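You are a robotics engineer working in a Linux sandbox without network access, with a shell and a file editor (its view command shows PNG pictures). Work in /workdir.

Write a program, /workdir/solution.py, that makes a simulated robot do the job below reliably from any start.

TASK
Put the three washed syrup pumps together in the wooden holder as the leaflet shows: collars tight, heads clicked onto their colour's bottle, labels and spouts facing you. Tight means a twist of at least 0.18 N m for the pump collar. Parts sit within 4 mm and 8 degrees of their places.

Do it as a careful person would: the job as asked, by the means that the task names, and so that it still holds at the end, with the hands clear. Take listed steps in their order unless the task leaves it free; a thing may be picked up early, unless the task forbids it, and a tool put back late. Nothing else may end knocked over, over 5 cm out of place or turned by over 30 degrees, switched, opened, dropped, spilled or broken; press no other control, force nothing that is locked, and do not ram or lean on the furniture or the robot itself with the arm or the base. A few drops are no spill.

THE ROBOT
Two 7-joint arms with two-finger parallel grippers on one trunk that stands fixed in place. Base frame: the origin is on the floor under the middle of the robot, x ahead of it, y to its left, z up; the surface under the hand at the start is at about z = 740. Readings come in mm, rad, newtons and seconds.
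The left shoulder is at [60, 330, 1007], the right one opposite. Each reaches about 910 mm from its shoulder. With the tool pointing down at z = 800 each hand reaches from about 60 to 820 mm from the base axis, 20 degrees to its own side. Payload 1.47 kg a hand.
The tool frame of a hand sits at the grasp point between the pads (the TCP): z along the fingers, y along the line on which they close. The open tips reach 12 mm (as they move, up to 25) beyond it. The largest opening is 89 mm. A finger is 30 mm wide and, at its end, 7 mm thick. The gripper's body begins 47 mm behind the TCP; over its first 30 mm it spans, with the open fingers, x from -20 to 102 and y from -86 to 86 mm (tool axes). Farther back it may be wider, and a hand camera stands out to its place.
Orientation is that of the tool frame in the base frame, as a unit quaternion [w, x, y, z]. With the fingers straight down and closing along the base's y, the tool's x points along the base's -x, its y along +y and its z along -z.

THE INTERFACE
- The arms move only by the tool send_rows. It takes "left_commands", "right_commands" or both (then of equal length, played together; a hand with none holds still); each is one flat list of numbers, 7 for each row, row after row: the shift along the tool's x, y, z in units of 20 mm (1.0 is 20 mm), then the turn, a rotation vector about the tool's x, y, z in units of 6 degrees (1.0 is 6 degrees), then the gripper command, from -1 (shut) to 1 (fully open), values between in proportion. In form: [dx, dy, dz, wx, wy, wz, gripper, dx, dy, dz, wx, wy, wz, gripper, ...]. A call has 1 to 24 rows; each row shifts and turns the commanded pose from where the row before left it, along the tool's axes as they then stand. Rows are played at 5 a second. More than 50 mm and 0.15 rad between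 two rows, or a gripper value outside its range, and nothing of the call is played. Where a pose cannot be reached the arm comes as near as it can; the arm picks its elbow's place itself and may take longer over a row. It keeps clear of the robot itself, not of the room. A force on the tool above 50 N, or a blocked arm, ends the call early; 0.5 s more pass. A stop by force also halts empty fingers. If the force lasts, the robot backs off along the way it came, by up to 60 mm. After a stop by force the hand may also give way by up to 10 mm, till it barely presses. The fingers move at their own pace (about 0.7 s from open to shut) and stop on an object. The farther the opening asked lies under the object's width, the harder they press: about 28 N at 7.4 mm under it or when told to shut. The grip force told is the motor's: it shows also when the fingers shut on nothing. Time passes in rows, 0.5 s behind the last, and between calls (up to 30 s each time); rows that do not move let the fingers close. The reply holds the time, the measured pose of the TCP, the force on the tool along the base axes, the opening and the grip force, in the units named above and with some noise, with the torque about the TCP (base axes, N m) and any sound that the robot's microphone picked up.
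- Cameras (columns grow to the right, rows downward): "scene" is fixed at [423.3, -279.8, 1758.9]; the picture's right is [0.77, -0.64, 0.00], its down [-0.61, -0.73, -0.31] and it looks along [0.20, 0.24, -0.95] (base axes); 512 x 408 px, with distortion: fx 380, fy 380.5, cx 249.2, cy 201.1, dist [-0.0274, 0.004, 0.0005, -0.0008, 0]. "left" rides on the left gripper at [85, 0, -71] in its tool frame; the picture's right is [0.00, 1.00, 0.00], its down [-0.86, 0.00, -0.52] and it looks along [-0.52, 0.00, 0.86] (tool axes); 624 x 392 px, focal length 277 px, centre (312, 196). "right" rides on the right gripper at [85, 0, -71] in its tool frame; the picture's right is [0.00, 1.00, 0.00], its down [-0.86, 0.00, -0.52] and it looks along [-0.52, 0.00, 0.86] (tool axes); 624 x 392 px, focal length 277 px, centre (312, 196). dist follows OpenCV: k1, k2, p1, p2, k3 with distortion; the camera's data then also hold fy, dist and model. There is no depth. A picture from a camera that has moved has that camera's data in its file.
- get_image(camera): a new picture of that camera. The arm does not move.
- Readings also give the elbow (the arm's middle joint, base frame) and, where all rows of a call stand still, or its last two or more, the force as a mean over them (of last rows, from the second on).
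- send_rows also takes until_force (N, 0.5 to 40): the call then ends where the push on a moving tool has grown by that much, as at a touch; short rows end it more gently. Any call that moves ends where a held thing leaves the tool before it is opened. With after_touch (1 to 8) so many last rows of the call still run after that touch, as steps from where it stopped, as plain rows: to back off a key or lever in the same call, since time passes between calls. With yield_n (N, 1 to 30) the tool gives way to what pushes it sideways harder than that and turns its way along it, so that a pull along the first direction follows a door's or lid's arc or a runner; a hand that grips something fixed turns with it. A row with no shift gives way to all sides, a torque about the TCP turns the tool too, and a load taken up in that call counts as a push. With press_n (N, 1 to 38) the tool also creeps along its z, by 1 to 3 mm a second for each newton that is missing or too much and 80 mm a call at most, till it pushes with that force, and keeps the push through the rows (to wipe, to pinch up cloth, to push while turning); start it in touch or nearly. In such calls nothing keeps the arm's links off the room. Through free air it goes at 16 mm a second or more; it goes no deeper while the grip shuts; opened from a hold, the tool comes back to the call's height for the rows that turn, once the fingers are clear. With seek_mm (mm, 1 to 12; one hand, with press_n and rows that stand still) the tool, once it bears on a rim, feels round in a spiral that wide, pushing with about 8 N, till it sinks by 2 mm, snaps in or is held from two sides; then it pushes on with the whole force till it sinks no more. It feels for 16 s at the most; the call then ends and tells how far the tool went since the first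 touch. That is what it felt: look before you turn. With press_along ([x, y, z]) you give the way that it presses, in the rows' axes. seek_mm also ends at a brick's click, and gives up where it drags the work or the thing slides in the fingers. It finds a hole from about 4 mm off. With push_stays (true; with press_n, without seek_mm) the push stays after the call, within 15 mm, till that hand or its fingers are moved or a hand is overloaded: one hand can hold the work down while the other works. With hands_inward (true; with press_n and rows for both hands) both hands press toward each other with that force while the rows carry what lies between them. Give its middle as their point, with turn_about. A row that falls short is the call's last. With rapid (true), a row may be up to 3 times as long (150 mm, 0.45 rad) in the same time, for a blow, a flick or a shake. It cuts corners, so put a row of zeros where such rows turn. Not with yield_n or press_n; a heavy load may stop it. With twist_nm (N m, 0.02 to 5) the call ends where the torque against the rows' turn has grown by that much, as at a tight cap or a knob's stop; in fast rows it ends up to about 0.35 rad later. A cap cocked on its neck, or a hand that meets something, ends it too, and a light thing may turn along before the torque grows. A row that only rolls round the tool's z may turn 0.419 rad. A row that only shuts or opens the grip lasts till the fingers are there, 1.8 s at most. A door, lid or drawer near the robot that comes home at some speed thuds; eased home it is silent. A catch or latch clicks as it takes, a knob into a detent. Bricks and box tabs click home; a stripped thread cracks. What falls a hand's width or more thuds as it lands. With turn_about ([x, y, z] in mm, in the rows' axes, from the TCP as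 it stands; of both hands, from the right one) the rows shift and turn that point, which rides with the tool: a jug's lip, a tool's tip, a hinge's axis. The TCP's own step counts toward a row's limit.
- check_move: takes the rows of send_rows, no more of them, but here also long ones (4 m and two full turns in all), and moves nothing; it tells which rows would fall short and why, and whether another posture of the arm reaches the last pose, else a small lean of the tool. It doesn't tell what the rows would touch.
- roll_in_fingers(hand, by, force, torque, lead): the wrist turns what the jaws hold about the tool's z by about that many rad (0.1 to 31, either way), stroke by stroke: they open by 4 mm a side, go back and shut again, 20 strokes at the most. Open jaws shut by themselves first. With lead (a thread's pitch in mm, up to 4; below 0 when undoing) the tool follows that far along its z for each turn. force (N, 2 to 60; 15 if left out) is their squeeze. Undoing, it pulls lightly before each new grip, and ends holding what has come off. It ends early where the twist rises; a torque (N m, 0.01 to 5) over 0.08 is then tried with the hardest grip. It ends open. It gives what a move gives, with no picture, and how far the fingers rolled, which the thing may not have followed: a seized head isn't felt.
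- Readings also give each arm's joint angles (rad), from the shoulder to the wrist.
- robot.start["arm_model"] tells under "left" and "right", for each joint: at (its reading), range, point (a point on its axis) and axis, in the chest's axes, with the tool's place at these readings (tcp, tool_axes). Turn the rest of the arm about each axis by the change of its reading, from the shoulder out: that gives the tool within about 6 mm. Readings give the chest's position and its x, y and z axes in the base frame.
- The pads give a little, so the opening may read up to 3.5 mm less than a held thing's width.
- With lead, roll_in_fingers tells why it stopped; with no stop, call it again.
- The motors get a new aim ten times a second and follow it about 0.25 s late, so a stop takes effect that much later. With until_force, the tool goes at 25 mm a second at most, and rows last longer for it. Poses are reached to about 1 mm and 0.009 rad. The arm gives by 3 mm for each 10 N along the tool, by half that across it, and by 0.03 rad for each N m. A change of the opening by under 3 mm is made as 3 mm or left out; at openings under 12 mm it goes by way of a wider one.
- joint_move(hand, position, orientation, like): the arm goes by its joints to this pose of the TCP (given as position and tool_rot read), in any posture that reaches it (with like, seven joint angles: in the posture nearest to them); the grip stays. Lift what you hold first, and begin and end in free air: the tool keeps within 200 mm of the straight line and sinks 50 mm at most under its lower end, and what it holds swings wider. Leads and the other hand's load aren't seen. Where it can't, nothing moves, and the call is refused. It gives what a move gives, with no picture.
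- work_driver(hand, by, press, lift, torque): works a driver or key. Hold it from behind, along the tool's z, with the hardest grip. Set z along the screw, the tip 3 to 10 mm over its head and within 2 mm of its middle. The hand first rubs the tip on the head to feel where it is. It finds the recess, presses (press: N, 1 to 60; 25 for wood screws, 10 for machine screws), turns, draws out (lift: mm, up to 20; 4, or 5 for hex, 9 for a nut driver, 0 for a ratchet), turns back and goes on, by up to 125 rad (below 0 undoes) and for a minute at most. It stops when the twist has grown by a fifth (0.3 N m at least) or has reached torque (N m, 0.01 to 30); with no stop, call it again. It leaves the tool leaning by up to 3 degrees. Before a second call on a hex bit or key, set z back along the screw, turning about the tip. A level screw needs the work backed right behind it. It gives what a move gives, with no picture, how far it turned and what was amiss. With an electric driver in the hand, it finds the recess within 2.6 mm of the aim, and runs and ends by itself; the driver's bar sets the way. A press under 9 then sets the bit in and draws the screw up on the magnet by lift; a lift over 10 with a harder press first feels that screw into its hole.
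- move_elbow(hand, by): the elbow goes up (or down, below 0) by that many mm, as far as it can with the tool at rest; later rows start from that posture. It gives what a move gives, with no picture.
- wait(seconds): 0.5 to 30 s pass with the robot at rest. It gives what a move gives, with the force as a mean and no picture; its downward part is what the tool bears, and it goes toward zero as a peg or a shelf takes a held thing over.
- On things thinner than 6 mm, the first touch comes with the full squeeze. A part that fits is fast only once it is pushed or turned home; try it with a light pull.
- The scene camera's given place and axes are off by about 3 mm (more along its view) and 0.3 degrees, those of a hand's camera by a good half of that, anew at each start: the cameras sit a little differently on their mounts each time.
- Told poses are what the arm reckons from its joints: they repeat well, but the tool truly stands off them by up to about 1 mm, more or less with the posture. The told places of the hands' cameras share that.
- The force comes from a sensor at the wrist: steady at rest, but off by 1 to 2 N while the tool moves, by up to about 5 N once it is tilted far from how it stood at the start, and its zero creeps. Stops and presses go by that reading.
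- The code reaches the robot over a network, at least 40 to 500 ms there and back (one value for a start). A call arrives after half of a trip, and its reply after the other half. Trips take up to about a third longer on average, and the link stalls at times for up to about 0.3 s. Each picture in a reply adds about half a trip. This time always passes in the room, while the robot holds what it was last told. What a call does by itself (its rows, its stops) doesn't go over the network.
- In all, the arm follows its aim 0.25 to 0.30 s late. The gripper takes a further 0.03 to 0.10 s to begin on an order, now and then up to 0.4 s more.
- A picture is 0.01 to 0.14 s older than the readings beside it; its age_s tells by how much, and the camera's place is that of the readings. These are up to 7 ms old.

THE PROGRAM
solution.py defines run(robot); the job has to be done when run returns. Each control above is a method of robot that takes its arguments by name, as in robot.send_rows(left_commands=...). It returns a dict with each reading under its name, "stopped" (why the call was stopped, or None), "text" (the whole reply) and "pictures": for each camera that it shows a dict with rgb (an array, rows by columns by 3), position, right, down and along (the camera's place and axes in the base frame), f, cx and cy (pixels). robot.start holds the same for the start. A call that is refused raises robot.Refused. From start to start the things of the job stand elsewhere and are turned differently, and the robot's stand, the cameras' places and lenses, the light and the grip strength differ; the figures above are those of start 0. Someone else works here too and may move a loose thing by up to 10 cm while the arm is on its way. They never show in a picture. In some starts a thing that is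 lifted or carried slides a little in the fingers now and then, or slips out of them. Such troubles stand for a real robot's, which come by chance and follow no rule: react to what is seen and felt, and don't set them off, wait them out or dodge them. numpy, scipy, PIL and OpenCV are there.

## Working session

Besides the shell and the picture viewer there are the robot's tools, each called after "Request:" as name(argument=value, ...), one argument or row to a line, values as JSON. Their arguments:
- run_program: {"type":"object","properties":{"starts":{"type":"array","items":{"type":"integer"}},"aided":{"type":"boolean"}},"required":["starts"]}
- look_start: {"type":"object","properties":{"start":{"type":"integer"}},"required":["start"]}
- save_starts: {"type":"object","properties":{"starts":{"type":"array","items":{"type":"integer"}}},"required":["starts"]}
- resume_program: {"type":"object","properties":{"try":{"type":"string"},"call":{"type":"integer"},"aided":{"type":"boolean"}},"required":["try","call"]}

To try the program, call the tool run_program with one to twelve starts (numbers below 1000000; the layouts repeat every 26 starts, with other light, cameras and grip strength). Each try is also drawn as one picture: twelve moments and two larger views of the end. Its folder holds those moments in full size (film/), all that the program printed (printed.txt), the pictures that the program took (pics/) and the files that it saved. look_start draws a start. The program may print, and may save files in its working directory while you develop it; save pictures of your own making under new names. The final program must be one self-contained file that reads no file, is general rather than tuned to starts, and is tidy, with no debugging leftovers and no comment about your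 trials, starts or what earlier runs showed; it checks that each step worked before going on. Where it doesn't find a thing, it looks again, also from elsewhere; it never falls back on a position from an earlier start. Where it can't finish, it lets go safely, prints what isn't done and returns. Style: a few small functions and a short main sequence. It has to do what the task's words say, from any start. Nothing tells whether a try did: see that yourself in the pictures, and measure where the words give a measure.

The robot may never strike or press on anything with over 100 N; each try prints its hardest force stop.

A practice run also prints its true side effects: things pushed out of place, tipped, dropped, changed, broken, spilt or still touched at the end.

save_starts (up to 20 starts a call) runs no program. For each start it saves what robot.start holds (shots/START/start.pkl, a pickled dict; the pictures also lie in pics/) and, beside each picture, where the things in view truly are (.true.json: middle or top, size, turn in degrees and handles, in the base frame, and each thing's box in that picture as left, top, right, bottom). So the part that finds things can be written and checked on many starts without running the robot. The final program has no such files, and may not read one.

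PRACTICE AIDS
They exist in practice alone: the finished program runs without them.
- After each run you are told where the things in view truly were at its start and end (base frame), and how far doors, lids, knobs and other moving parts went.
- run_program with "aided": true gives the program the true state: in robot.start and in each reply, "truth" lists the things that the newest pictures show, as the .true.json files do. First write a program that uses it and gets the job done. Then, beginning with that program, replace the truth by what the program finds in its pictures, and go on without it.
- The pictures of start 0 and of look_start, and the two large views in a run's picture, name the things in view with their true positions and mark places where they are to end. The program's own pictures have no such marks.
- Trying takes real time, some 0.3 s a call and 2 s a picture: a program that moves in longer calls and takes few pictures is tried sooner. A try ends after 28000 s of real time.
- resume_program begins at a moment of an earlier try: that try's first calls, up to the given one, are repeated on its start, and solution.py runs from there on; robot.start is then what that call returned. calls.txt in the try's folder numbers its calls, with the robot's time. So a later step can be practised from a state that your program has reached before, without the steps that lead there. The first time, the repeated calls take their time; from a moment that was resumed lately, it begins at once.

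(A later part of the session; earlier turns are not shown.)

Request:
run_program(
  starts=[312,313,314,315,316,317,318,319,320,321,322,323],
)

```text
start 312: the program ran to its end; ended at 1100 s after 498 calls; force stops 0; side effects: none; picture: runs/022_start312/film.png
truly, at the start (base frame, mm): vanilla pump bottle middle [654.0, -138.0, 803.0], turned 105.0 degrees; pump barrel middle [668.0, -249.0, 816.0], turned -54.0 degrees; pump piston middle [438.0, -284.0, 776.0], turned -96.0 degrees; cherry pump bottle middle [629.0, 150.0, 803.0], turned -42.0 degrees; pump barrel middle [698.0, -290.0, 816.0], turned -54.0 degrees; pump piston middle [432.0, -334.0, 776.0], turned -96.0 degrees; mint pump bottle middle [689.0, 259.0, 803.0], turned -112.0 degrees; pump barrel middle [727.0, -330.0, 816.0], turned -54.0 degrees; pump piston middle [427.0, -384.0, 776.0], turned -96.0 degrees; pump collar middle [689.0, 44.0, 753.0], turned 91.0 degrees; yellow pump head middle [706.0, -42.0, 752.0], turned -115.0 degrees; pump collar middle [464.0, -106.0, 753.0], turned 165.0 degrees; red pump head middle [510.0, 346.0, 752.0], turned -153.0 degrees; pump collar middle [620.0, 302.0, 753.0], turned -83.0 degrees; green pump head middle [749.0, 104.0, 752.0], turned 159.0 degrees; peg board middle [530.0, 180.0, 756.0], turned -90.0 degrees
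truly, at the end (base frame, mm): vanilla pump bottle middle [550.0, -9.0, 807.0], turned -89.0 degrees; cherry pump bottle middle [550.0, -100.0, 807.0], turned -89.0 degrees; mint pump bottle middle [550.0, -190.0, 807.0], turned -89.0 degrees; pump collar middle [550.0, -100.0, 868.0], turned 22.0 degrees; yellow pump head middle [532.0, -10.0, 912.0], turned -90.0 degrees; pump collar middle [550.0, -190.0, 868.0], turned 38.0 degrees; red pump head middle [532.0, -99.0, 913.0], turned -91.0 degrees; pump collar middle [550.0, -9.0, 868.0], turned -126.0 degrees; green pump head middle [532.0, -190.0, 914.0], turned -90.0 degrees; piston holder middle [432.0, -335.0, 752.0], turned -96.0 degrees

start 313: the program ran to its end; ended at 1099 s after 527 calls; force stops 0; side effects: none; picture: runs/022_start313/film.png
truly, at the start (base frame, mm): vanilla pump bottle middle [641.0, 156.0, 803.0], turned -133.0 degrees; pump barrel middle [667.0, -193.0, 816.0], turned -53.0 degrees; pump piston middle [447.0, -319.0, 776.0], turned -126.0 degrees; cherry pump bottle middle [377.0, 112.0, 803.0], turned -131.0 degrees; pump barrel middle [698.0, -233.0, 816.0], turned -53.0 degrees; pump piston middle [418.0, -360.0, 776.0], turned -126.0 degrees; mint pump bottle middle [760.0, -57.0, 803.0], turned -153.0 degrees; pump barrel middle [728.0, -273.0, 816.0], turned -53.0 degrees; pump piston middle [389.0, -400.0, 776.0], turned -126.0 degrees; pump collar middle [427.0, -68.0, 753.0], turned 52.0 degrees; yellow pump head middle [801.0, 207.0, 752.0], turned 50.0 degrees; pump collar middle [656.0, 44.0, 753.0], turned -20.0 degrees; red pump head middle [755.0, 66.0, 752.0], turned -162.0 degrees; pump collar middle [512.0, 319.0, 753.0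], turned 65.0 degrees; green pump head middle [736.0, 266.0, 752.0], turned 89.0 degrees; peg board middle [530.0, 130.0, 756.0], turned -90.0 degrees
truly, at the end (base frame, mm): vanilla pump bottle middle [550.0, -60.0, 807.0], turned -89.0 degrees; cherry pump bottle middle [550.0, -149.0, 807.0], turned -89.0 degrees; mint pump bottle middle [550.0, -240.0, 807.0], turned -89.0 degrees; pump collar middle [550.0, -149.0, 868.0], turned 29.0 degrees; yellow pump head middle [532.0, -60.0, 913.0], turned -89.0 degrees; pump collar middle [550.0, -240.0, 868.0], turned -63.0 degrees; red pump head middle [530.0, -149.0, 912.0], turned -90.0 degrees; pump collar middle [550.0, -60.0, 868.0], turned 22.0 degrees; green pump head middle [531.0, -240.0, 913.0], turned -89.0 degrees; piston holder middle [418.0, -360.0, 752.0], turned -126.0 degrees

start 314: the program ran to its end; ended at 987 s after 464 calls; force stops 0; side effects: none; picture: runs/022_start314/film.png
truly, at the start (base frame, mm): vanilla pump bottle middle [768.0, 217.0, 803.0], turned -137.0 degrees; pump barrel middle [661.0, -363.0, 816.0], turned -91.0 degrees; pump piston middle [535.0, -466.0, 776.0], turned -81.0 degrees; cherry pump bottle middle [813.0, 128.0, 803.0], turned -82.0 degrees; pump barrel middle [661.0, -413.0, 816.0], turned -91.0 degrees; pump piston middle [543.0, -516.0, 776.0], turned -81.0 degrees; mint pump bottle middle [669.0, -44.0, 803.0], turned -77.0 degrees; pump barrel middle [660.0, -463.0, 816.0], turned -91.0 degrees; pump piston middle [551.0, -565.0, 776.0], turned -81.0 degrees; pump collar middle [410.0, -176.0, 753.0], turned -153.0 degrees; yellow pump head middle [432.0, 72.0, 752.0], turned -28.0 degrees; pump collar middle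 [600.0, 94.0, 753.0], turned 12.0 degrees; red pump head middle [620.0, 231.0, 752.0], turned 133.0 degrees; pump collar middle [685.0, -214.0, 753.0], turned 78.0 degrees; green pump head middle [782.0, 17.0, 752.0], turned 15.0 degrees; peg board middle [530.0, 80.0, 756.0], turned -90.0 degrees
truly, at the end (base frame, mm): vanilla pump bottle middle [550.0, -110.0, 807.0], turned -89.0 degrees; cherry pump bottle middle [551.0, -199.0, 807.0], turned -90.0 degrees; mint pump bottle middle [551.0, -290.0, 807.0], turned -90.0 degrees; pump collar middle [550.0, -110.0, 868.0], turned 176.0 degrees; yellow pump head middle [532.0, -109.0, 913.0], turned -91.0 degrees; pump collar middle [551.0, -199.0, 868.0], turned 8.0 degrees; red pump head middle [530.0, -199.0, 912.0], turned -90.0 degrees; pump collar middle [551.0, -290.0, 868.0], turned 28.0 degrees; green pump head middle [530.0, -286.0, 912.0], turned -100.0 degrees; piston holder middle [543.0, -516.0, 752.0], turned -81.0 degrees

start 315: the program ran to its end; ended at 1085 s after 535 calls; force stops 0; side effects: none; picture: runs/022_start315/film.png
truly, at the start (base frame, mm): vanilla pump bottle middle [734.0, 2.0, 803.0], turned 152.0 degrees; pump barrel middle [705.0, -320.0, 816.0], turned -118.0 degrees; pump piston middle [455.0, -403.0, 776.0], turned -79.0 degrees; cherry pump bottle middle [638.0, 48.0, 803.0], turned -37.0 degrees; pump barrel middle [682.0, -364.0, 816.0], turned -118.0 degrees; pump piston middle [464.0, -453.0, 776.0], turned -79.0 degrees; mint pump bottle middle [581.0, 297.0, 803.0], turned -129.0 degrees; pump barrel middle [658.0, -408.0, 816.0], turned -118.0 degrees; pump piston middle [473.0, -502.0, 776.0], turned -79.0 degrees;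 pump collar middle [402.0, 106.0, 753.0], turned -60.0 degrees; yellow pump head middle [461.0, -87.0, 752.0], turned 48.0 degrees; pump collar middle [751.0, 248.0, 753.0], turned 87.0 degrees; red pump head middle [657.0, -83.0, 752.0], turned -100.0 degrees; pump collar middle [635.0, 192.0, 753.0], turned 162.0 degrees; green pump head middle [471.0, -189.0, 752.0], turned 103.0 degrees; peg board middle [530.0, 80.0, 756.0], turned -90.0 degrees
truly, at the end (base frame, mm): vanilla pump bottle middle [550.0, -110.0, 807.0], turned -90.0 degrees; cherry pump bottle middle [550.0, -200.0, 807.0], turned -89.0 degrees; mint pump bottle middle [550.0, -290.0, 807.0], turned -89.0 degrees; pump collar middle [550.0, -110.0, 868.0], turned -93.0 degrees; yellow pump head middle [532.0, -112.0, 913.0], turned -85.0 degrees; pump collar middle [550.0, -290.0, 868.0], turned -1.0 degrees; red pump head middle [532.0, -200.0, 913.0], turned -91.0 degrees; pump collar middle [550.0, -200.0, 868.0], turned 114.0 degrees; green pump head middle [532.0, -290.0, 913.0], turned -89.0 degrees; piston holder middle [464.0, -453.0, 752.0], turned -79.0 degrees
Setback: the bottle slipped out of the fingers.

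start 316: the program ran to its end; ended at 1263 s after 525 calls; force stops 0; side effects: none; picture: runs/022_start316/film.png
truly, at the start (base frame, mm): vanilla pump bottle middle [464.0, 40.0, 803.0], turned 108.0 degrees; pump barrel middle [729.0, -170.0, 816.0], turned -70.0 degrees; pump piston middle [575.0, -268.0, 776.0], turned -117.0 degrees; cherry pump bottle middle [683.0, 274.0, 803.0], turned -71.0 degrees; pump barrel middle [746.0, -217.0, 816.0], turned -70.0 degrees; pump piston middle [552.0, -312.0, 776.0], turned -117.0 degrees; mint pump bottle middle [390.0, 129.0, 803.0], turned -48.0 degrees; pump barrel middle [764.0, -264.0, 816.0], turned -70.0 degrees; pump piston middle [528.0, -356.0, 776.0], turned -117.0 degrees; pump collar middle [698.0, -39.0, 753.0], turned 18.0 degrees; yellow pump head middle [515.0, -134.0, 752.0], turned 84.0 degrees; pump collar middle [782.0, -17.0, 753.0], turned 8.0 degrees; red pump head middle [530.0, 324.0, 752.0], turned 177.0 degrees; pump collar middle [760.0, 189.0, 753.0], turned -145.0 degrees; green pump head middle [853.0, 242.0, 752.0], turned 122.0 degrees; peg board middle [580.0, 230.0, 756.0], turned -90.0 degrees
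truly, at the end (base frame, mm): vanilla pump bottle middle [601.0, 40.0, 807.0], turned -89.0 degrees; cherry pump bottle middle [600.0, -50.0, 807.0], turned -89.0 degrees; mint pump bottle middle [600.0, -140.0, 807.0], turned -89.0 degrees; pump collar middle [600.0, -50.0, 868.0], turned -8.0 degrees; yellow pump head middle [582.0, 40.0, 913.0], turned -89.0 degrees; pump collar middle [600.0, -140.0, 868.0], turned -1.0 degrees; red pump head middle [530.0, 324.0, 752.0], turned 177.0 degrees; pump collar middle [601.0, 40.0, 868.0], turned -171.0 degrees; green pump head middle [853.0, 242.0, 752.0], turned 122.0 degrees
Setback: something is in the way of the collar.
Setback: the left hand fell short by 144 mm.
Setback: the left hand fell short by 34 mm.
Setback: the left hand fell short by 93 mm.
Setback: the left hand fell short by 23 mm.
Not done: the red pump lacks its head.
Not done: the green pump lacks its head.

start 317: the program ran to its end; ended at 1161 s after 503 calls; force stops 0; side effects: none; picture: runs/022_start317/film.png
truly, at the start (base frame, mm): vanilla pump bottle middle [309.0, -141.0, 803.0], turned -23.0 degrees; pump barrel middle [739.0, -279.0, 816.0], turned -105.0 degrees; pump piston middle [600.0, -472.0, 776.0], turned -89.0 degrees; cherry pump bottle middle [792.0, 107.0, 803.0], turned 4.0 degrees; pump barrel middle [726.0, -328.0, 816.0], turned -105.0 degrees; pump piston middle [601.0, -522.0, 776.0], turned -89.0 degrees; mint pump bottle middle [653.0, -45.0, 803.0], turned -131.0 degrees; pump barrel middle [713.0, -376.0, 816.0], turned -105.0 degrees; pump piston middle [602.0, -572.0, 776.0], turned -89.0 degrees; pump collar middle [720.0, 83.0, 753.0], turned 99.0 degrees; yellow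 pump head middle [440.0, -126.0, 752.0], turned 154.0 degrees; pump collar middle [717.0, -195.0, 753.0], turned -74.0 degrees; red pump head middle [793.0, 212.0, 752.0], turned 136.0 degrees; pump collar middle [545.0, 213.0, 753.0], turned 39.0 degrees; green pump head middle [629.0, 221.0, 752.0], turned 171.0 degrees; peg board middle [530.0, 80.0, 756.0], turned -90.0 degrees
truly, at the end (base frame, mm): vanilla pump bottle middle [550.0, -109.0, 807.0], turned -89.0 degrees; cherry pump bottle middle [551.0, -200.0, 807.0], turned -90.0 degrees; mint pump bottle middle [551.0, -290.0, 807.0], turned -90.0 degrees; pump collar middle [551.0, -200.0, 868.0], turned 8.0 degrees; yellow pump head middle [532.0, -109.0, 913.0], turned -90.0 degrees; pump collar middle [551.0, -290.0, 868.0], turned 153.0 degrees; red pump head middle [529.0, -199.0, 912.0], turned -90.0 degrees; pump collar middle [550.0, -109.0, 868.0], turned 37.0 degrees; green pump head middle [533.0, -290.0, 914.0], turned -89.0 degrees; piston holder middle [601.0, -522.0, 752.0], turned -89.0 degrees

start 318: the program ran to its end; ended at 1288 s after 617 calls; force stops 0; side effects: none; picture: runs/022_start318/film.png
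truly, at the start (base frame, mm): vanilla pump bottle middle [454.0, -14.0, 803.0], turned 93.0 degrees; pump barrel middle [719.0, -117.0, 816.0], turned -53.0 degrees; pump piston middle [487.0, -225.0, 776.0], turned -91.0 degrees; cherry pump bottle middle [730.0, 139.0, 803.0], turned -44.0 degrees; pump barrel middle [750.0, -157.0, 816.0], turned -53.0 degrees; pump piston middle [486.0, -275.0, 776.0], turned -91.0 degrees; mint pump bottle middle [601.0, 381.0, 803.0], turned -101.0 degrees; pump barrel middle [780.0, -197.0, 816.0], turned -53.0 degrees; pump piston middle [486.0, -325.0, 776.0], turned -91.0 degrees; pump collar middle [814.0, 156.0, 753.0], turned 140.0 degrees; yellow pump head middle [483.0, 158.0, 752.0], turned 18.0 degrees; pump collar middle [711.0, 51.0, 753.0], turned 175.0 degrees; red pump head middle [740.0, 339.0, 752.0], turned 101.0 degrees; pump collar middle [805.0, 42.0, 753.0], turned -25.0 degrees; green pump head middle [765.0, 270.0, 752.0], turned -12.0 degrees; peg board middle [580.0, 230.0, 756.0], turned -90.0 degrees
truly, at the end (base frame, mm): vanilla pump bottle middle [601.0, 40.0, 807.0], turned -90.0 degrees; pump piston middle [600.0, 41.0, 881.0], turned -52.0 degrees; cherry pump bottle middle [600.0, -49.0, 807.0], turned -89.0 degrees; pump piston middle [600.0, -49.0, 881.0], turned -102.0 degrees; mint pump bottle middle [600.0, -140.0, 807.0], turned -88.0 degrees; pump piston middle [600.0, -140.0, 881.0], turned -86.0 degrees; pump collar middle [600.0, -49.0, 868.0], turned 93.0 degrees; yellow pump head middle [582.0, 41.0, 913.0], turned -89.0 degrees; pump collar middle [601.0, 40.0, 868.0], turned 146.0 degrees; red pump head middle [582.0, -49.0, 913.0], turned -90.0 degrees; pump collar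 middle [600.0, -140.0, 868.0], turned -53.0 degrees; green pump head middle [306.0, 103.0, 752.0], turned -138.0 degrees; piston holder middle [486.0, -275.0, 752.0], turned -91.0 degrees
Setback: the collar is not where it was.
Setback: the head slipped out of the fingers.
Setback: there is no way to take the head.
Setback: there is no way to take the head.
Setback: there is no way to take the head.
Not done: the green pump lacks its head.

start 319: the program ran to its end; ended at 1167 s after 509 calls; force stops 0; side effects: none; picture: runs/022_start319/film.png
truly, at the start (base frame, mm): vanilla pump bottle middle [794.0, 278.0, 803.0], turned -60.0 degrees; pump barrel middle [692.0, -184.0, 816.0], turned -72.0 degrees; pump piston middle [562.0, -342.0, 776.0], turned -102.0 degrees; cherry pump bottle middle [576.0, 333.0, 803.0], turned 8.0 degrees; pump barrel middle [708.0, -231.0, 816.0], turned -72.0 degrees; pump piston middle [551.0, -391.0, 776.0], turned -102.0 degrees; mint pump bottle middle [436.0, 62.0, 803.0], turned -162.0 degrees; pump barrel middle [723.0, -279.0, 816.0], turned -72.0 degrees; pump piston middle [541.0, -440.0, 776.0], turned -102.0 degrees; pump collar middle [612.0, 226.0, 753.0], turned -166.0 degrees; yellow pump head middle [461.0, 274.0, 752.0], turned -125.0 degrees; pump collar middle [753.0, -100.0, 753.0], turned 168.0 degrees; red pump head middle [436.0, 163.0, 752.0], turned -157.0 degrees; pump collar middle [617.0, -70.0, 753.0], turned 73.0 degrees; green pump head middle [685.0, 103.0, 752.0], turned 113.0 degrees; peg board middle [513.0, 186.0, 756.0], turned -93.0 degrees
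truly, at the end (base frame, mm): vanilla pump bottle middle [550.0, -10.0, 807.0], turned -89.0 degrees; cherry pump bottle middle [550.0, -100.0, 807.0], turned -89.0 degrees; mint pump bottle middle [550.0, -190.0, 807.0], turned -89.0 degrees; pump collar middle [550.0, -100.0, 868.0], turned 157.0 degrees; yellow pump head middle [532.0, -11.0, 913.0], turned -90.0 degrees; pump collar middle [550.0, -10.0, 868.0], turned 141.0 degrees; red pump head middle [532.0, -100.0, 913.0], turned -90.0 degrees; pump collar middle [550.0, -190.0, 868.0], turned 88.0 degrees; green pump head middle [532.0, -190.0, 914.0], turned -89.0 degrees; piston holder middle [551.0, -391.0, 752.0], turned -102.0 degrees

start 320: the program ran to its end; ended at 562 s after 317 calls; force stops 0; side effects: none; picture: runs/022_start320/film.png
truly, at the start (base frame, mm): vanilla pump bottle middle [775.0, 11.0, 803.0], turned 180.0 degrees; pump barrel middle [699.0, -157.0, 816.0], turned -88.0 degrees; pump piston middle [437.0, -234.0, 776.0], turned -69.0 degrees; cherry pump bottle middle [625.0, 400.0, 803.0], turned 34.0 degrees; pump barrel middle [700.0, -207.0, 816.0], turned -88.0 degrees; pump piston middle [455.0, -281.0, 776.0], turned -69.0 degrees; mint pump bottle middle [653.0, 90.0, 803.0], turned -166.0 degrees; pump barrel middle [702.0, -257.0, 816.0], turned -88.0 degrees; pump piston middle [473.0, -328.0, 776.0], turned -69.0 degrees; pump collar middle [618.0, -116.0, 753.0], turned 110.0 degrees; yellow pump head middle [679.0, 2.0, 752.0], turned -169.0 degrees; pump collar middle [654.0, 186.0, 753.0], turned 139.0 degrees; red pump head middle [648.0, 324.0, 752.0], turned 107.0 degrees; pump collar middle [663.0, 267.0, 753.0],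 turned -177.0 degrees; green pump head middle [782.0, 137.0, 752.0], turned 179.0 degrees; piston holder middle [455.0, -281.0, 752.0], turned -69.0 degrees
truly, at the end (base frame, mm): vanilla pump bottle middle [443.0, 111.0, 765.0], turned 156.0 degrees; pump barrel middle [699.0, -157.0, 816.0], turned -88.0 degrees; pump piston middle [437.0, -234.0, 776.0], turned -69.0 degrees; cherry pump bottle middle [550.0, -50.0, 807.0], turned -89.0 degrees; pump barrel middle [700.0, -207.0, 816.0], turned -88.0 degrees; pump piston middle [455.0, -281.0, 776.0], turned -69.0 degrees; mint pump bottle middle [550.0, -140.0, 807.0], turned -90.0 degrees; pump barrel middle [702.0, -257.0, 816.0], turned -88.0 degrees; pump piston middle [473.0, -328.0, 776.0], turned -69.0 degrees; pump collar middle [403.0, -100.0, 753.0], turned -36.0 degrees; yellow pump head middle [679.0, 2.0, 752.0], turned -169.0 degrees; pump collar middle [654.0, 186.0, 753.0], turned 139.0 degrees; red pump head middle [648.0, 324.0, 752.0], turned 107.0 degrees; pump collar middle [663.0, 267.0, 753.0], turned -177.0 degrees; green pump head middle [782.0, 137.0, 752.0], turned 179.0 degrees; piston holder middle [455.0, -281.0, 752.0], turned -69.0 degrees
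Setback: the bottle slipped out of the fingers.
Setback: a bottle is not to be seen.
Setback: a bottle is not to be seen.
Setback: a bottle is not to be seen.
Not done: the yellow pump lacks its bottle, barrel, piston, collar, head.
Not done: the red pump lacks its barrel, piston, collar, head.
Not done: the green pump lacks its barrel, piston, collar, head.

start 321: the program ran to its end; ended at 1157 s after 526 calls; force stops 0; side effects: none; picture: runs/022_start321/film.png
truly, at the start (base frame, mm): vanilla pump bottle middle [676.0, -169.0, 803.0], turned 16.0 degrees; pump barrel middle [694.0, -271.0, 816.0], turned -69.0 degrees; pump piston middle [472.0, -351.0, 776.0], turned -81.0 degrees; cherry pump bottle middle [700.0, -57.0, 803.0], turned 30.0 degrees; pump barrel middle [712.0, -317.0, 816.0], turned -69.0 degrees; pump piston middle [479.0, -401.0, 776.0], turned -81.0 degrees; mint pump bottle middle [658.0, 223.0, 803.0], turned 107.0 degrees; pump barrel middle [730.0, -364.0, 816.0], turned -69.0 degrees; pump piston middle [487.0, -450.0, 776.0], turned -81.0 degrees; pump collar middle [850.0, 185.0, 753.0], turned 102.0 degrees; yellow pump head middle [475.0, -149.0, 752.0], turned -54.0 degrees; pump collar middle [622.0, -47.0, 753.0], turned 63.0 degrees; red pump head middle [416.0, 21.0, 754.0], turned 85.0 degrees; pump collar middle [451.0, 272.0, 753.0], turned -111.0 degrees; green pump head middle [444.0, -53.0, 752.0], turned 123.0 degrees; peg board middle [458.0, 103.0, 756.0], turned -113.0 degrees
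truly, at the end (base frame, mm): vanilla pump bottle middle [550.0, -59.0, 807.0], turned -89.0 degrees; cherry pump bottle middle [551.0, -149.0, 807.0], turned -90.0 degrees; mint pump bottle middle [551.0, -239.0, 807.0], turned -90.0 degrees; pump collar middle [551.0, -149.0, 868.0], turned -20.0 degrees; yellow pump head middle [532.0, -59.0, 913.0], turned -91.0 degrees; pump collar middle [551.0, -239.0, 868.0], turned 78.0 degrees; red pump head middle [530.0, -149.0, 913.0], turned -88.0 degrees; pump collar middle [550.0, -59.0, 868.0], turned -178.0 degrees; green pump head middle [533.0, -239.0, 915.0], turned -91.0 degrees; piston holder middle [479.0, -401.0, 752.0], turned -81.0 degrees

start 322: the program ran to its end; ended at 1146 s after 468 calls; force stops 0; side effects: none; picture: runs/022_start322/film.png
truly, at the start (base frame, mm): vanilla pump bottle middle [453.0, -66.0, 803.0], turned 89.0 degrees; pump barrel middle [782.0, -316.0, 816.0], turned -108.0 degrees; pump piston middle [505.0, -435.0, 776.0], turned -57.0 degrees; cherry pump bottle middle [812.0, -164.0, 803.0], turned 126.0 degrees; pump barrel middle [766.0, -364.0, 816.0], turned -108.0 degrees; pump piston middle [532.0, -477.0, 776.0], turned -57.0 degrees; mint pump bottle middle [509.0, -163.0, 803.0], turned 172.0 degrees; pump barrel middle [750.0, -411.0, 816.0], turned -108.0 degrees; pump piston middle [560.0, -519.0, 776.0], turned -57.0 degrees; pump collar middle [763.0, 183.0, 753.0], turned -110.0 degrees; yellow pump head middle [670.0, -43.0, 752.0], turned 80.0 degrees; pump collar middle [769.0, -46.0, 753.0], turned -36.0 degrees; red pump head middle [536.0, -67.0, 752.0], turned 17.0 degrees; pump collar middle [442.0, 207.0, 753.0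], turned 125.0 degrees; green pump head middle [709.0, -147.0, 752.0], turned 11.0 degrees; peg board middle [580.0, 80.0, 756.0], turned -90.0 degrees
truly, at the end (base frame, mm): vanilla pump bottle middle [600.0, -109.0, 807.0], turned -89.0 degrees; cherry pump bottle middle [600.0, -199.0, 807.0], turned -89.0 degrees; mint pump bottle middle [600.0, -290.0, 807.0], turned -88.0 degrees; pump collar middle [600.0, -199.0, 868.0], turned -159.0 degrees; yellow pump head middle [580.0, -109.0, 912.0], turned -90.0 degrees; pump collar middle [600.0, -290.0, 868.0], turned -56.0 degrees; red pump head middle [582.0, -199.0, 913.0], turned -89.0 degrees; pump collar middle [600.0, -109.0, 868.0], turned 80.0 degrees; green pump head middle [582.0, -290.0, 913.0], turned -90.0 degrees; piston holder middle [532.0, -477.0, 752.0], turned -57.0 degrees

start 323: the program ran to its end; ended at 1335 s after 711 calls; force stops 0; side effects: none; picture: runs/022_start323/film.png
truly, at the start (base frame, mm): vanilla pump bottle middle [729.0, -222.0, 803.0], turned 98.0 degrees; pump barrel middle [726.0, -312.0, 816.0], turned -83.0 degrees; pump piston middle [581.0, -466.0, 776.0], turned -118.0 degrees; cherry pump bottle middle [664.0, -66.0, 803.0], turned 122.0 degrees; pump barrel middle [732.0, -361.0, 816.0], turned -83.0 degrees; pump piston middle [558.0, -510.0, 776.0], turned -118.0 degrees; mint pump bottle middle [815.0, -142.0, 803.0], turned 133.0 degrees; pump barrel middle [738.0, -411.0, 816.0], turned -83.0 degrees; pump piston middle [534.0, -554.0, 776.0], turned -118.0 degrees; pump collar middle [721.0, 38.0, 753.0], turned -106.0 degrees; yellow pump head middle [476.0, -180.0, 752.0], turned 2.0 degrees; pump collar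 middle [690.0, 128.0, 753.0], turned 107.0 degrees; red pump head middle [523.0, -55.0, 764.0], turned 21.0 degrees; pump collar middle [831.0, 54.0, 753.0], turned -16.0 degrees; green pump head middle [719.0, -158.0, 752.0], turned 81.0 degrees; peg board middle [485.0, -3.0, 756.0], turned -69.0 degrees
truly, at the end (base frame, mm): vanilla pump bottle middle [600.0, -160.0, 807.0], turned -89.0 degrees; cherry pump bottle middle [600.0, -250.0, 807.0], turned -88.0 degrees; pump piston middle [600.0, -250.0, 881.0], turned -52.0 degrees; mint pump bottle middle [600.0, -340.0, 807.0], turned -89.0 degrees; pump collar middle [600.0, -340.0, 868.0], turned 56.0 degrees; yellow pump head middle [582.0, -160.0, 914.0], turned -90.0 degrees; pump collar middle [600.0, -160.0, 868.0], turned 62.0 degrees; red pump head middle [526.0, -56.0, 760.0], turned 27.0 degrees; pump collar middle [600.0, -250.0, 868.0], turned -85.0 degrees; green pump head middle [582.0, -340.0, 912.0], turned -92.0 degrees; piston holder middle [557.0, -510.0, 752.0], turned -118.0 degrees
Setback: the collar is not where it was.
Setback: the collar slipped out of the fingers.
Setback: the collar would not go in.
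Setback: the collar slipped out of the fingers.
Setback: the head slipped out of the fingers.
Setback: there is no way to take the head.
Setback: there is no way to take the head.
Setback: there is no way to take the head.
Not done: the red pump lacks its head.
```

```bash
cd /workdir/runs && for s in 315 318 320 323; do echo "== $s"; grep -v '^\S* \S*  *! None *$' 022_start$s/log.txt | grep -v "fit#.*survey\|fit#.* take\|mount" | grep -B6 "TROUBLE.*slipped\|TROUBLE.*would not" | cut -c1-150 | grep -v "^--"; done; grep -h "find .*\(head\|collar\|bottle\)" 022_start318/log.txt | tail -2;  grep -h "find .*\(head\|collar\|bottle\)" 022_start323/log.txt | tail -5
```

```text
== 315
[35 58s] relay bottle:red@[637.   48.3 740.9] [ 549.  -199.2  744. ]
[35 58s] take bottle:red@[637.   48.3 740.9] grip(left,w49,o69,c0)
[43 92s]   feel [636.5  47.4 832.7] err [-0.2 -0.2 -0.2] F [ 0.4 -0.2 -0.2] op 68.8 [-36.  -0.  -0.]
[44 94s]   open 0 -> 49.9 [636.4  47.6 832.8] F [ 0.2 -0.3 -0.5]
[45 95s] set_down left [355.    0.8 740. ]
[46 98s]    ! stopped in row 13 (left hand): the held thing left the tool; heard: thud
[46 98s] TROUBLE the bottle slipped out of the fingers
== 318
[527 1151s]   open 46 -> 45.9 [453.1 150.4 769.3] F [0.8 0.3 0.3]
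[527 1151s] take head:green@[456.1 149.6 740. ] grip(right,w26,o46,c2)
[534 1166s]   feel [455.6 150.2 768.4] err [0.5 0.3 0.3] F [-0.1 -0.4  0.1] op 45.9 [ 4. -0.  0.]
[535 1167s]   open 0 -> 27.6 [455.9 150.4 768.4] F [ 0.  -0.2  0.3]
[536 1168s] insert green
[537 1170s]    ! stopped in row 6 (right hand): the held thing left the tool; 
[537 1170s] TROUBLE the head slipped out of the fingers
== 320
[145 288s]   open 47 -> 46.8 [401.1  28.3 877.2] F [-1.8 -0.3  1.6]
[145 288s] take bottle:yellow@[405.3  24.9 740. ] grip(right,w49,o69,c3)
[156 308s]   feel [405.2  27.1 833.1] err [ 0.4 -0.4  0.1] F [-0.1 -0.5  0.2] op 68.9 [-11.   0.  -0.]
[157 310s]   open 0 -> 50.4 [405.6  26.8 833.4] F [ 0.1 -0.3  0.4]
[158 311s] insert yellow
[159 313s]    ! stopped in row 6 (right hand): the held thing left the tool; heard: thud
[159 313s] TROUBLE the bottle slipped out of the fingers
== 323
[338 643s]   open 55.5 -> 55.2 [604.  -22.9 772.1] F [-0.4 -0.5 -0.3]
[338 643s] take collar:None@[606.3 -25.2 740. ] grip(right,w35.5,o55.5,c0)
[348 662s]   feel [606.6 -24.9 768.5] err [-0.1 -0.3 -0.5] F [-0.2 -0.2  0.3] op 56.0 [26. -0. -0.]
[349 664s]   open 0 -> 34.8 [606.8 -24.8 767.9] F [-0.4 -0.2  0.2]
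[350 665s] insert red
[351 666s]    ! stopped in row 4 (right hand): the held thing left the tool; 
[351 666s] TROUBLE the collar slipped out of the fingers
[445 793s]   feel [ 598.5 -251.9  914.5] err [-0.2 -0.1 29.6] F [-0.2 -0.2  1.6] op 34.8 [11.  2.  0.]
[451 800s]    ! touch 
[451 800s]   feel [ 601.7 -251.9  914.5] err [ 0.7  0.1 18.7] F [ 0.  -0.1  1.8] op 34.8 [10.  2.  0.]
[457 808s]   feel [ 598.5 -248.7  914.5] err [-0.2  0.8  0. ] F [-0.5 -0.1  0.5] op 34.8 [11.  2.  0.]
[458 809s]    ! touch 
[458 809s]   feel [ 598.5 -248.7  893. ] err [ 0.8  0.6 19.5] F [-0.1  0.2  1.4] op 34.8 [11.  2.  0.]
[459 810s] TROUBLE the collar would not go in
[459 810s] set_down right [597.8  47.4 741.5]
[461 812s]   fit#99 see_held collar 0.27 top [598.9  47.9 959.2] d [ 0.1 -0.1  1.1] r [-0.   0.7  0. ] tilt 0.7 yaw -1
[466 818s]    ! stopped in row 5 (right hand): the held thing left the tool; heard: thud
[466 818s] TROUBLE the collar slipped out of the fingers
[621 1201s]   fit#134 inspect head 0.76 top [ 599.  -340.2  926.1] d [-0.5 -0.2  1.1] r [-0.3  0.5 -1.2] tilt 0.6 yaw 179
[621 1201s] take head:red@[514.9 -38.4 751.4] grip(right,w26,o46,c18)
[628 1214s]   feel [514.9 -38.5 780.8] err [ 0.3 -0.1  0.3] F [-0.6  0.3  0.5] op 46.0 [85.  2. -1.]
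[629 1215s]   open 0 -> 27.6 [515.2 -38.4 781. ] F [-0.4  0.4  0.5]
[630 1217s] insert red
[631 1218s]    ! stopped in row 3 (right hand): the held thing left the tool; 
[631 1218s] TROUBLE the head slipped out of the fingers
[333 660s]   find collar collar:None@[774.9 112.1 739.9] 0.93 tilt 0 yaw -1
[564 1210s]   find head head:green@[294.4 118.1 763.3] 0.80 tilt 180 yaw -48
[35 57s]   find head head:green@[ 699.1 -154.1  740.6] 0.87 tilt 1 yaw -9
[272 440s]   find collar collar:None@[766.4 137.4 739.7] 0.94 tilt 0 yaw -1
[378 704s]   find collar collar:None@[597.3  47.5 740.7] 0.72 tilt 0 yaw -1
[493 858s]   find collar collar:None@[533.   18.9 739.7] 0.89 tilt 0 yaw -1
[658 1258s]   find head head:red@[518. -39. 741.] 0.50 tilt 0 yaw -66
```

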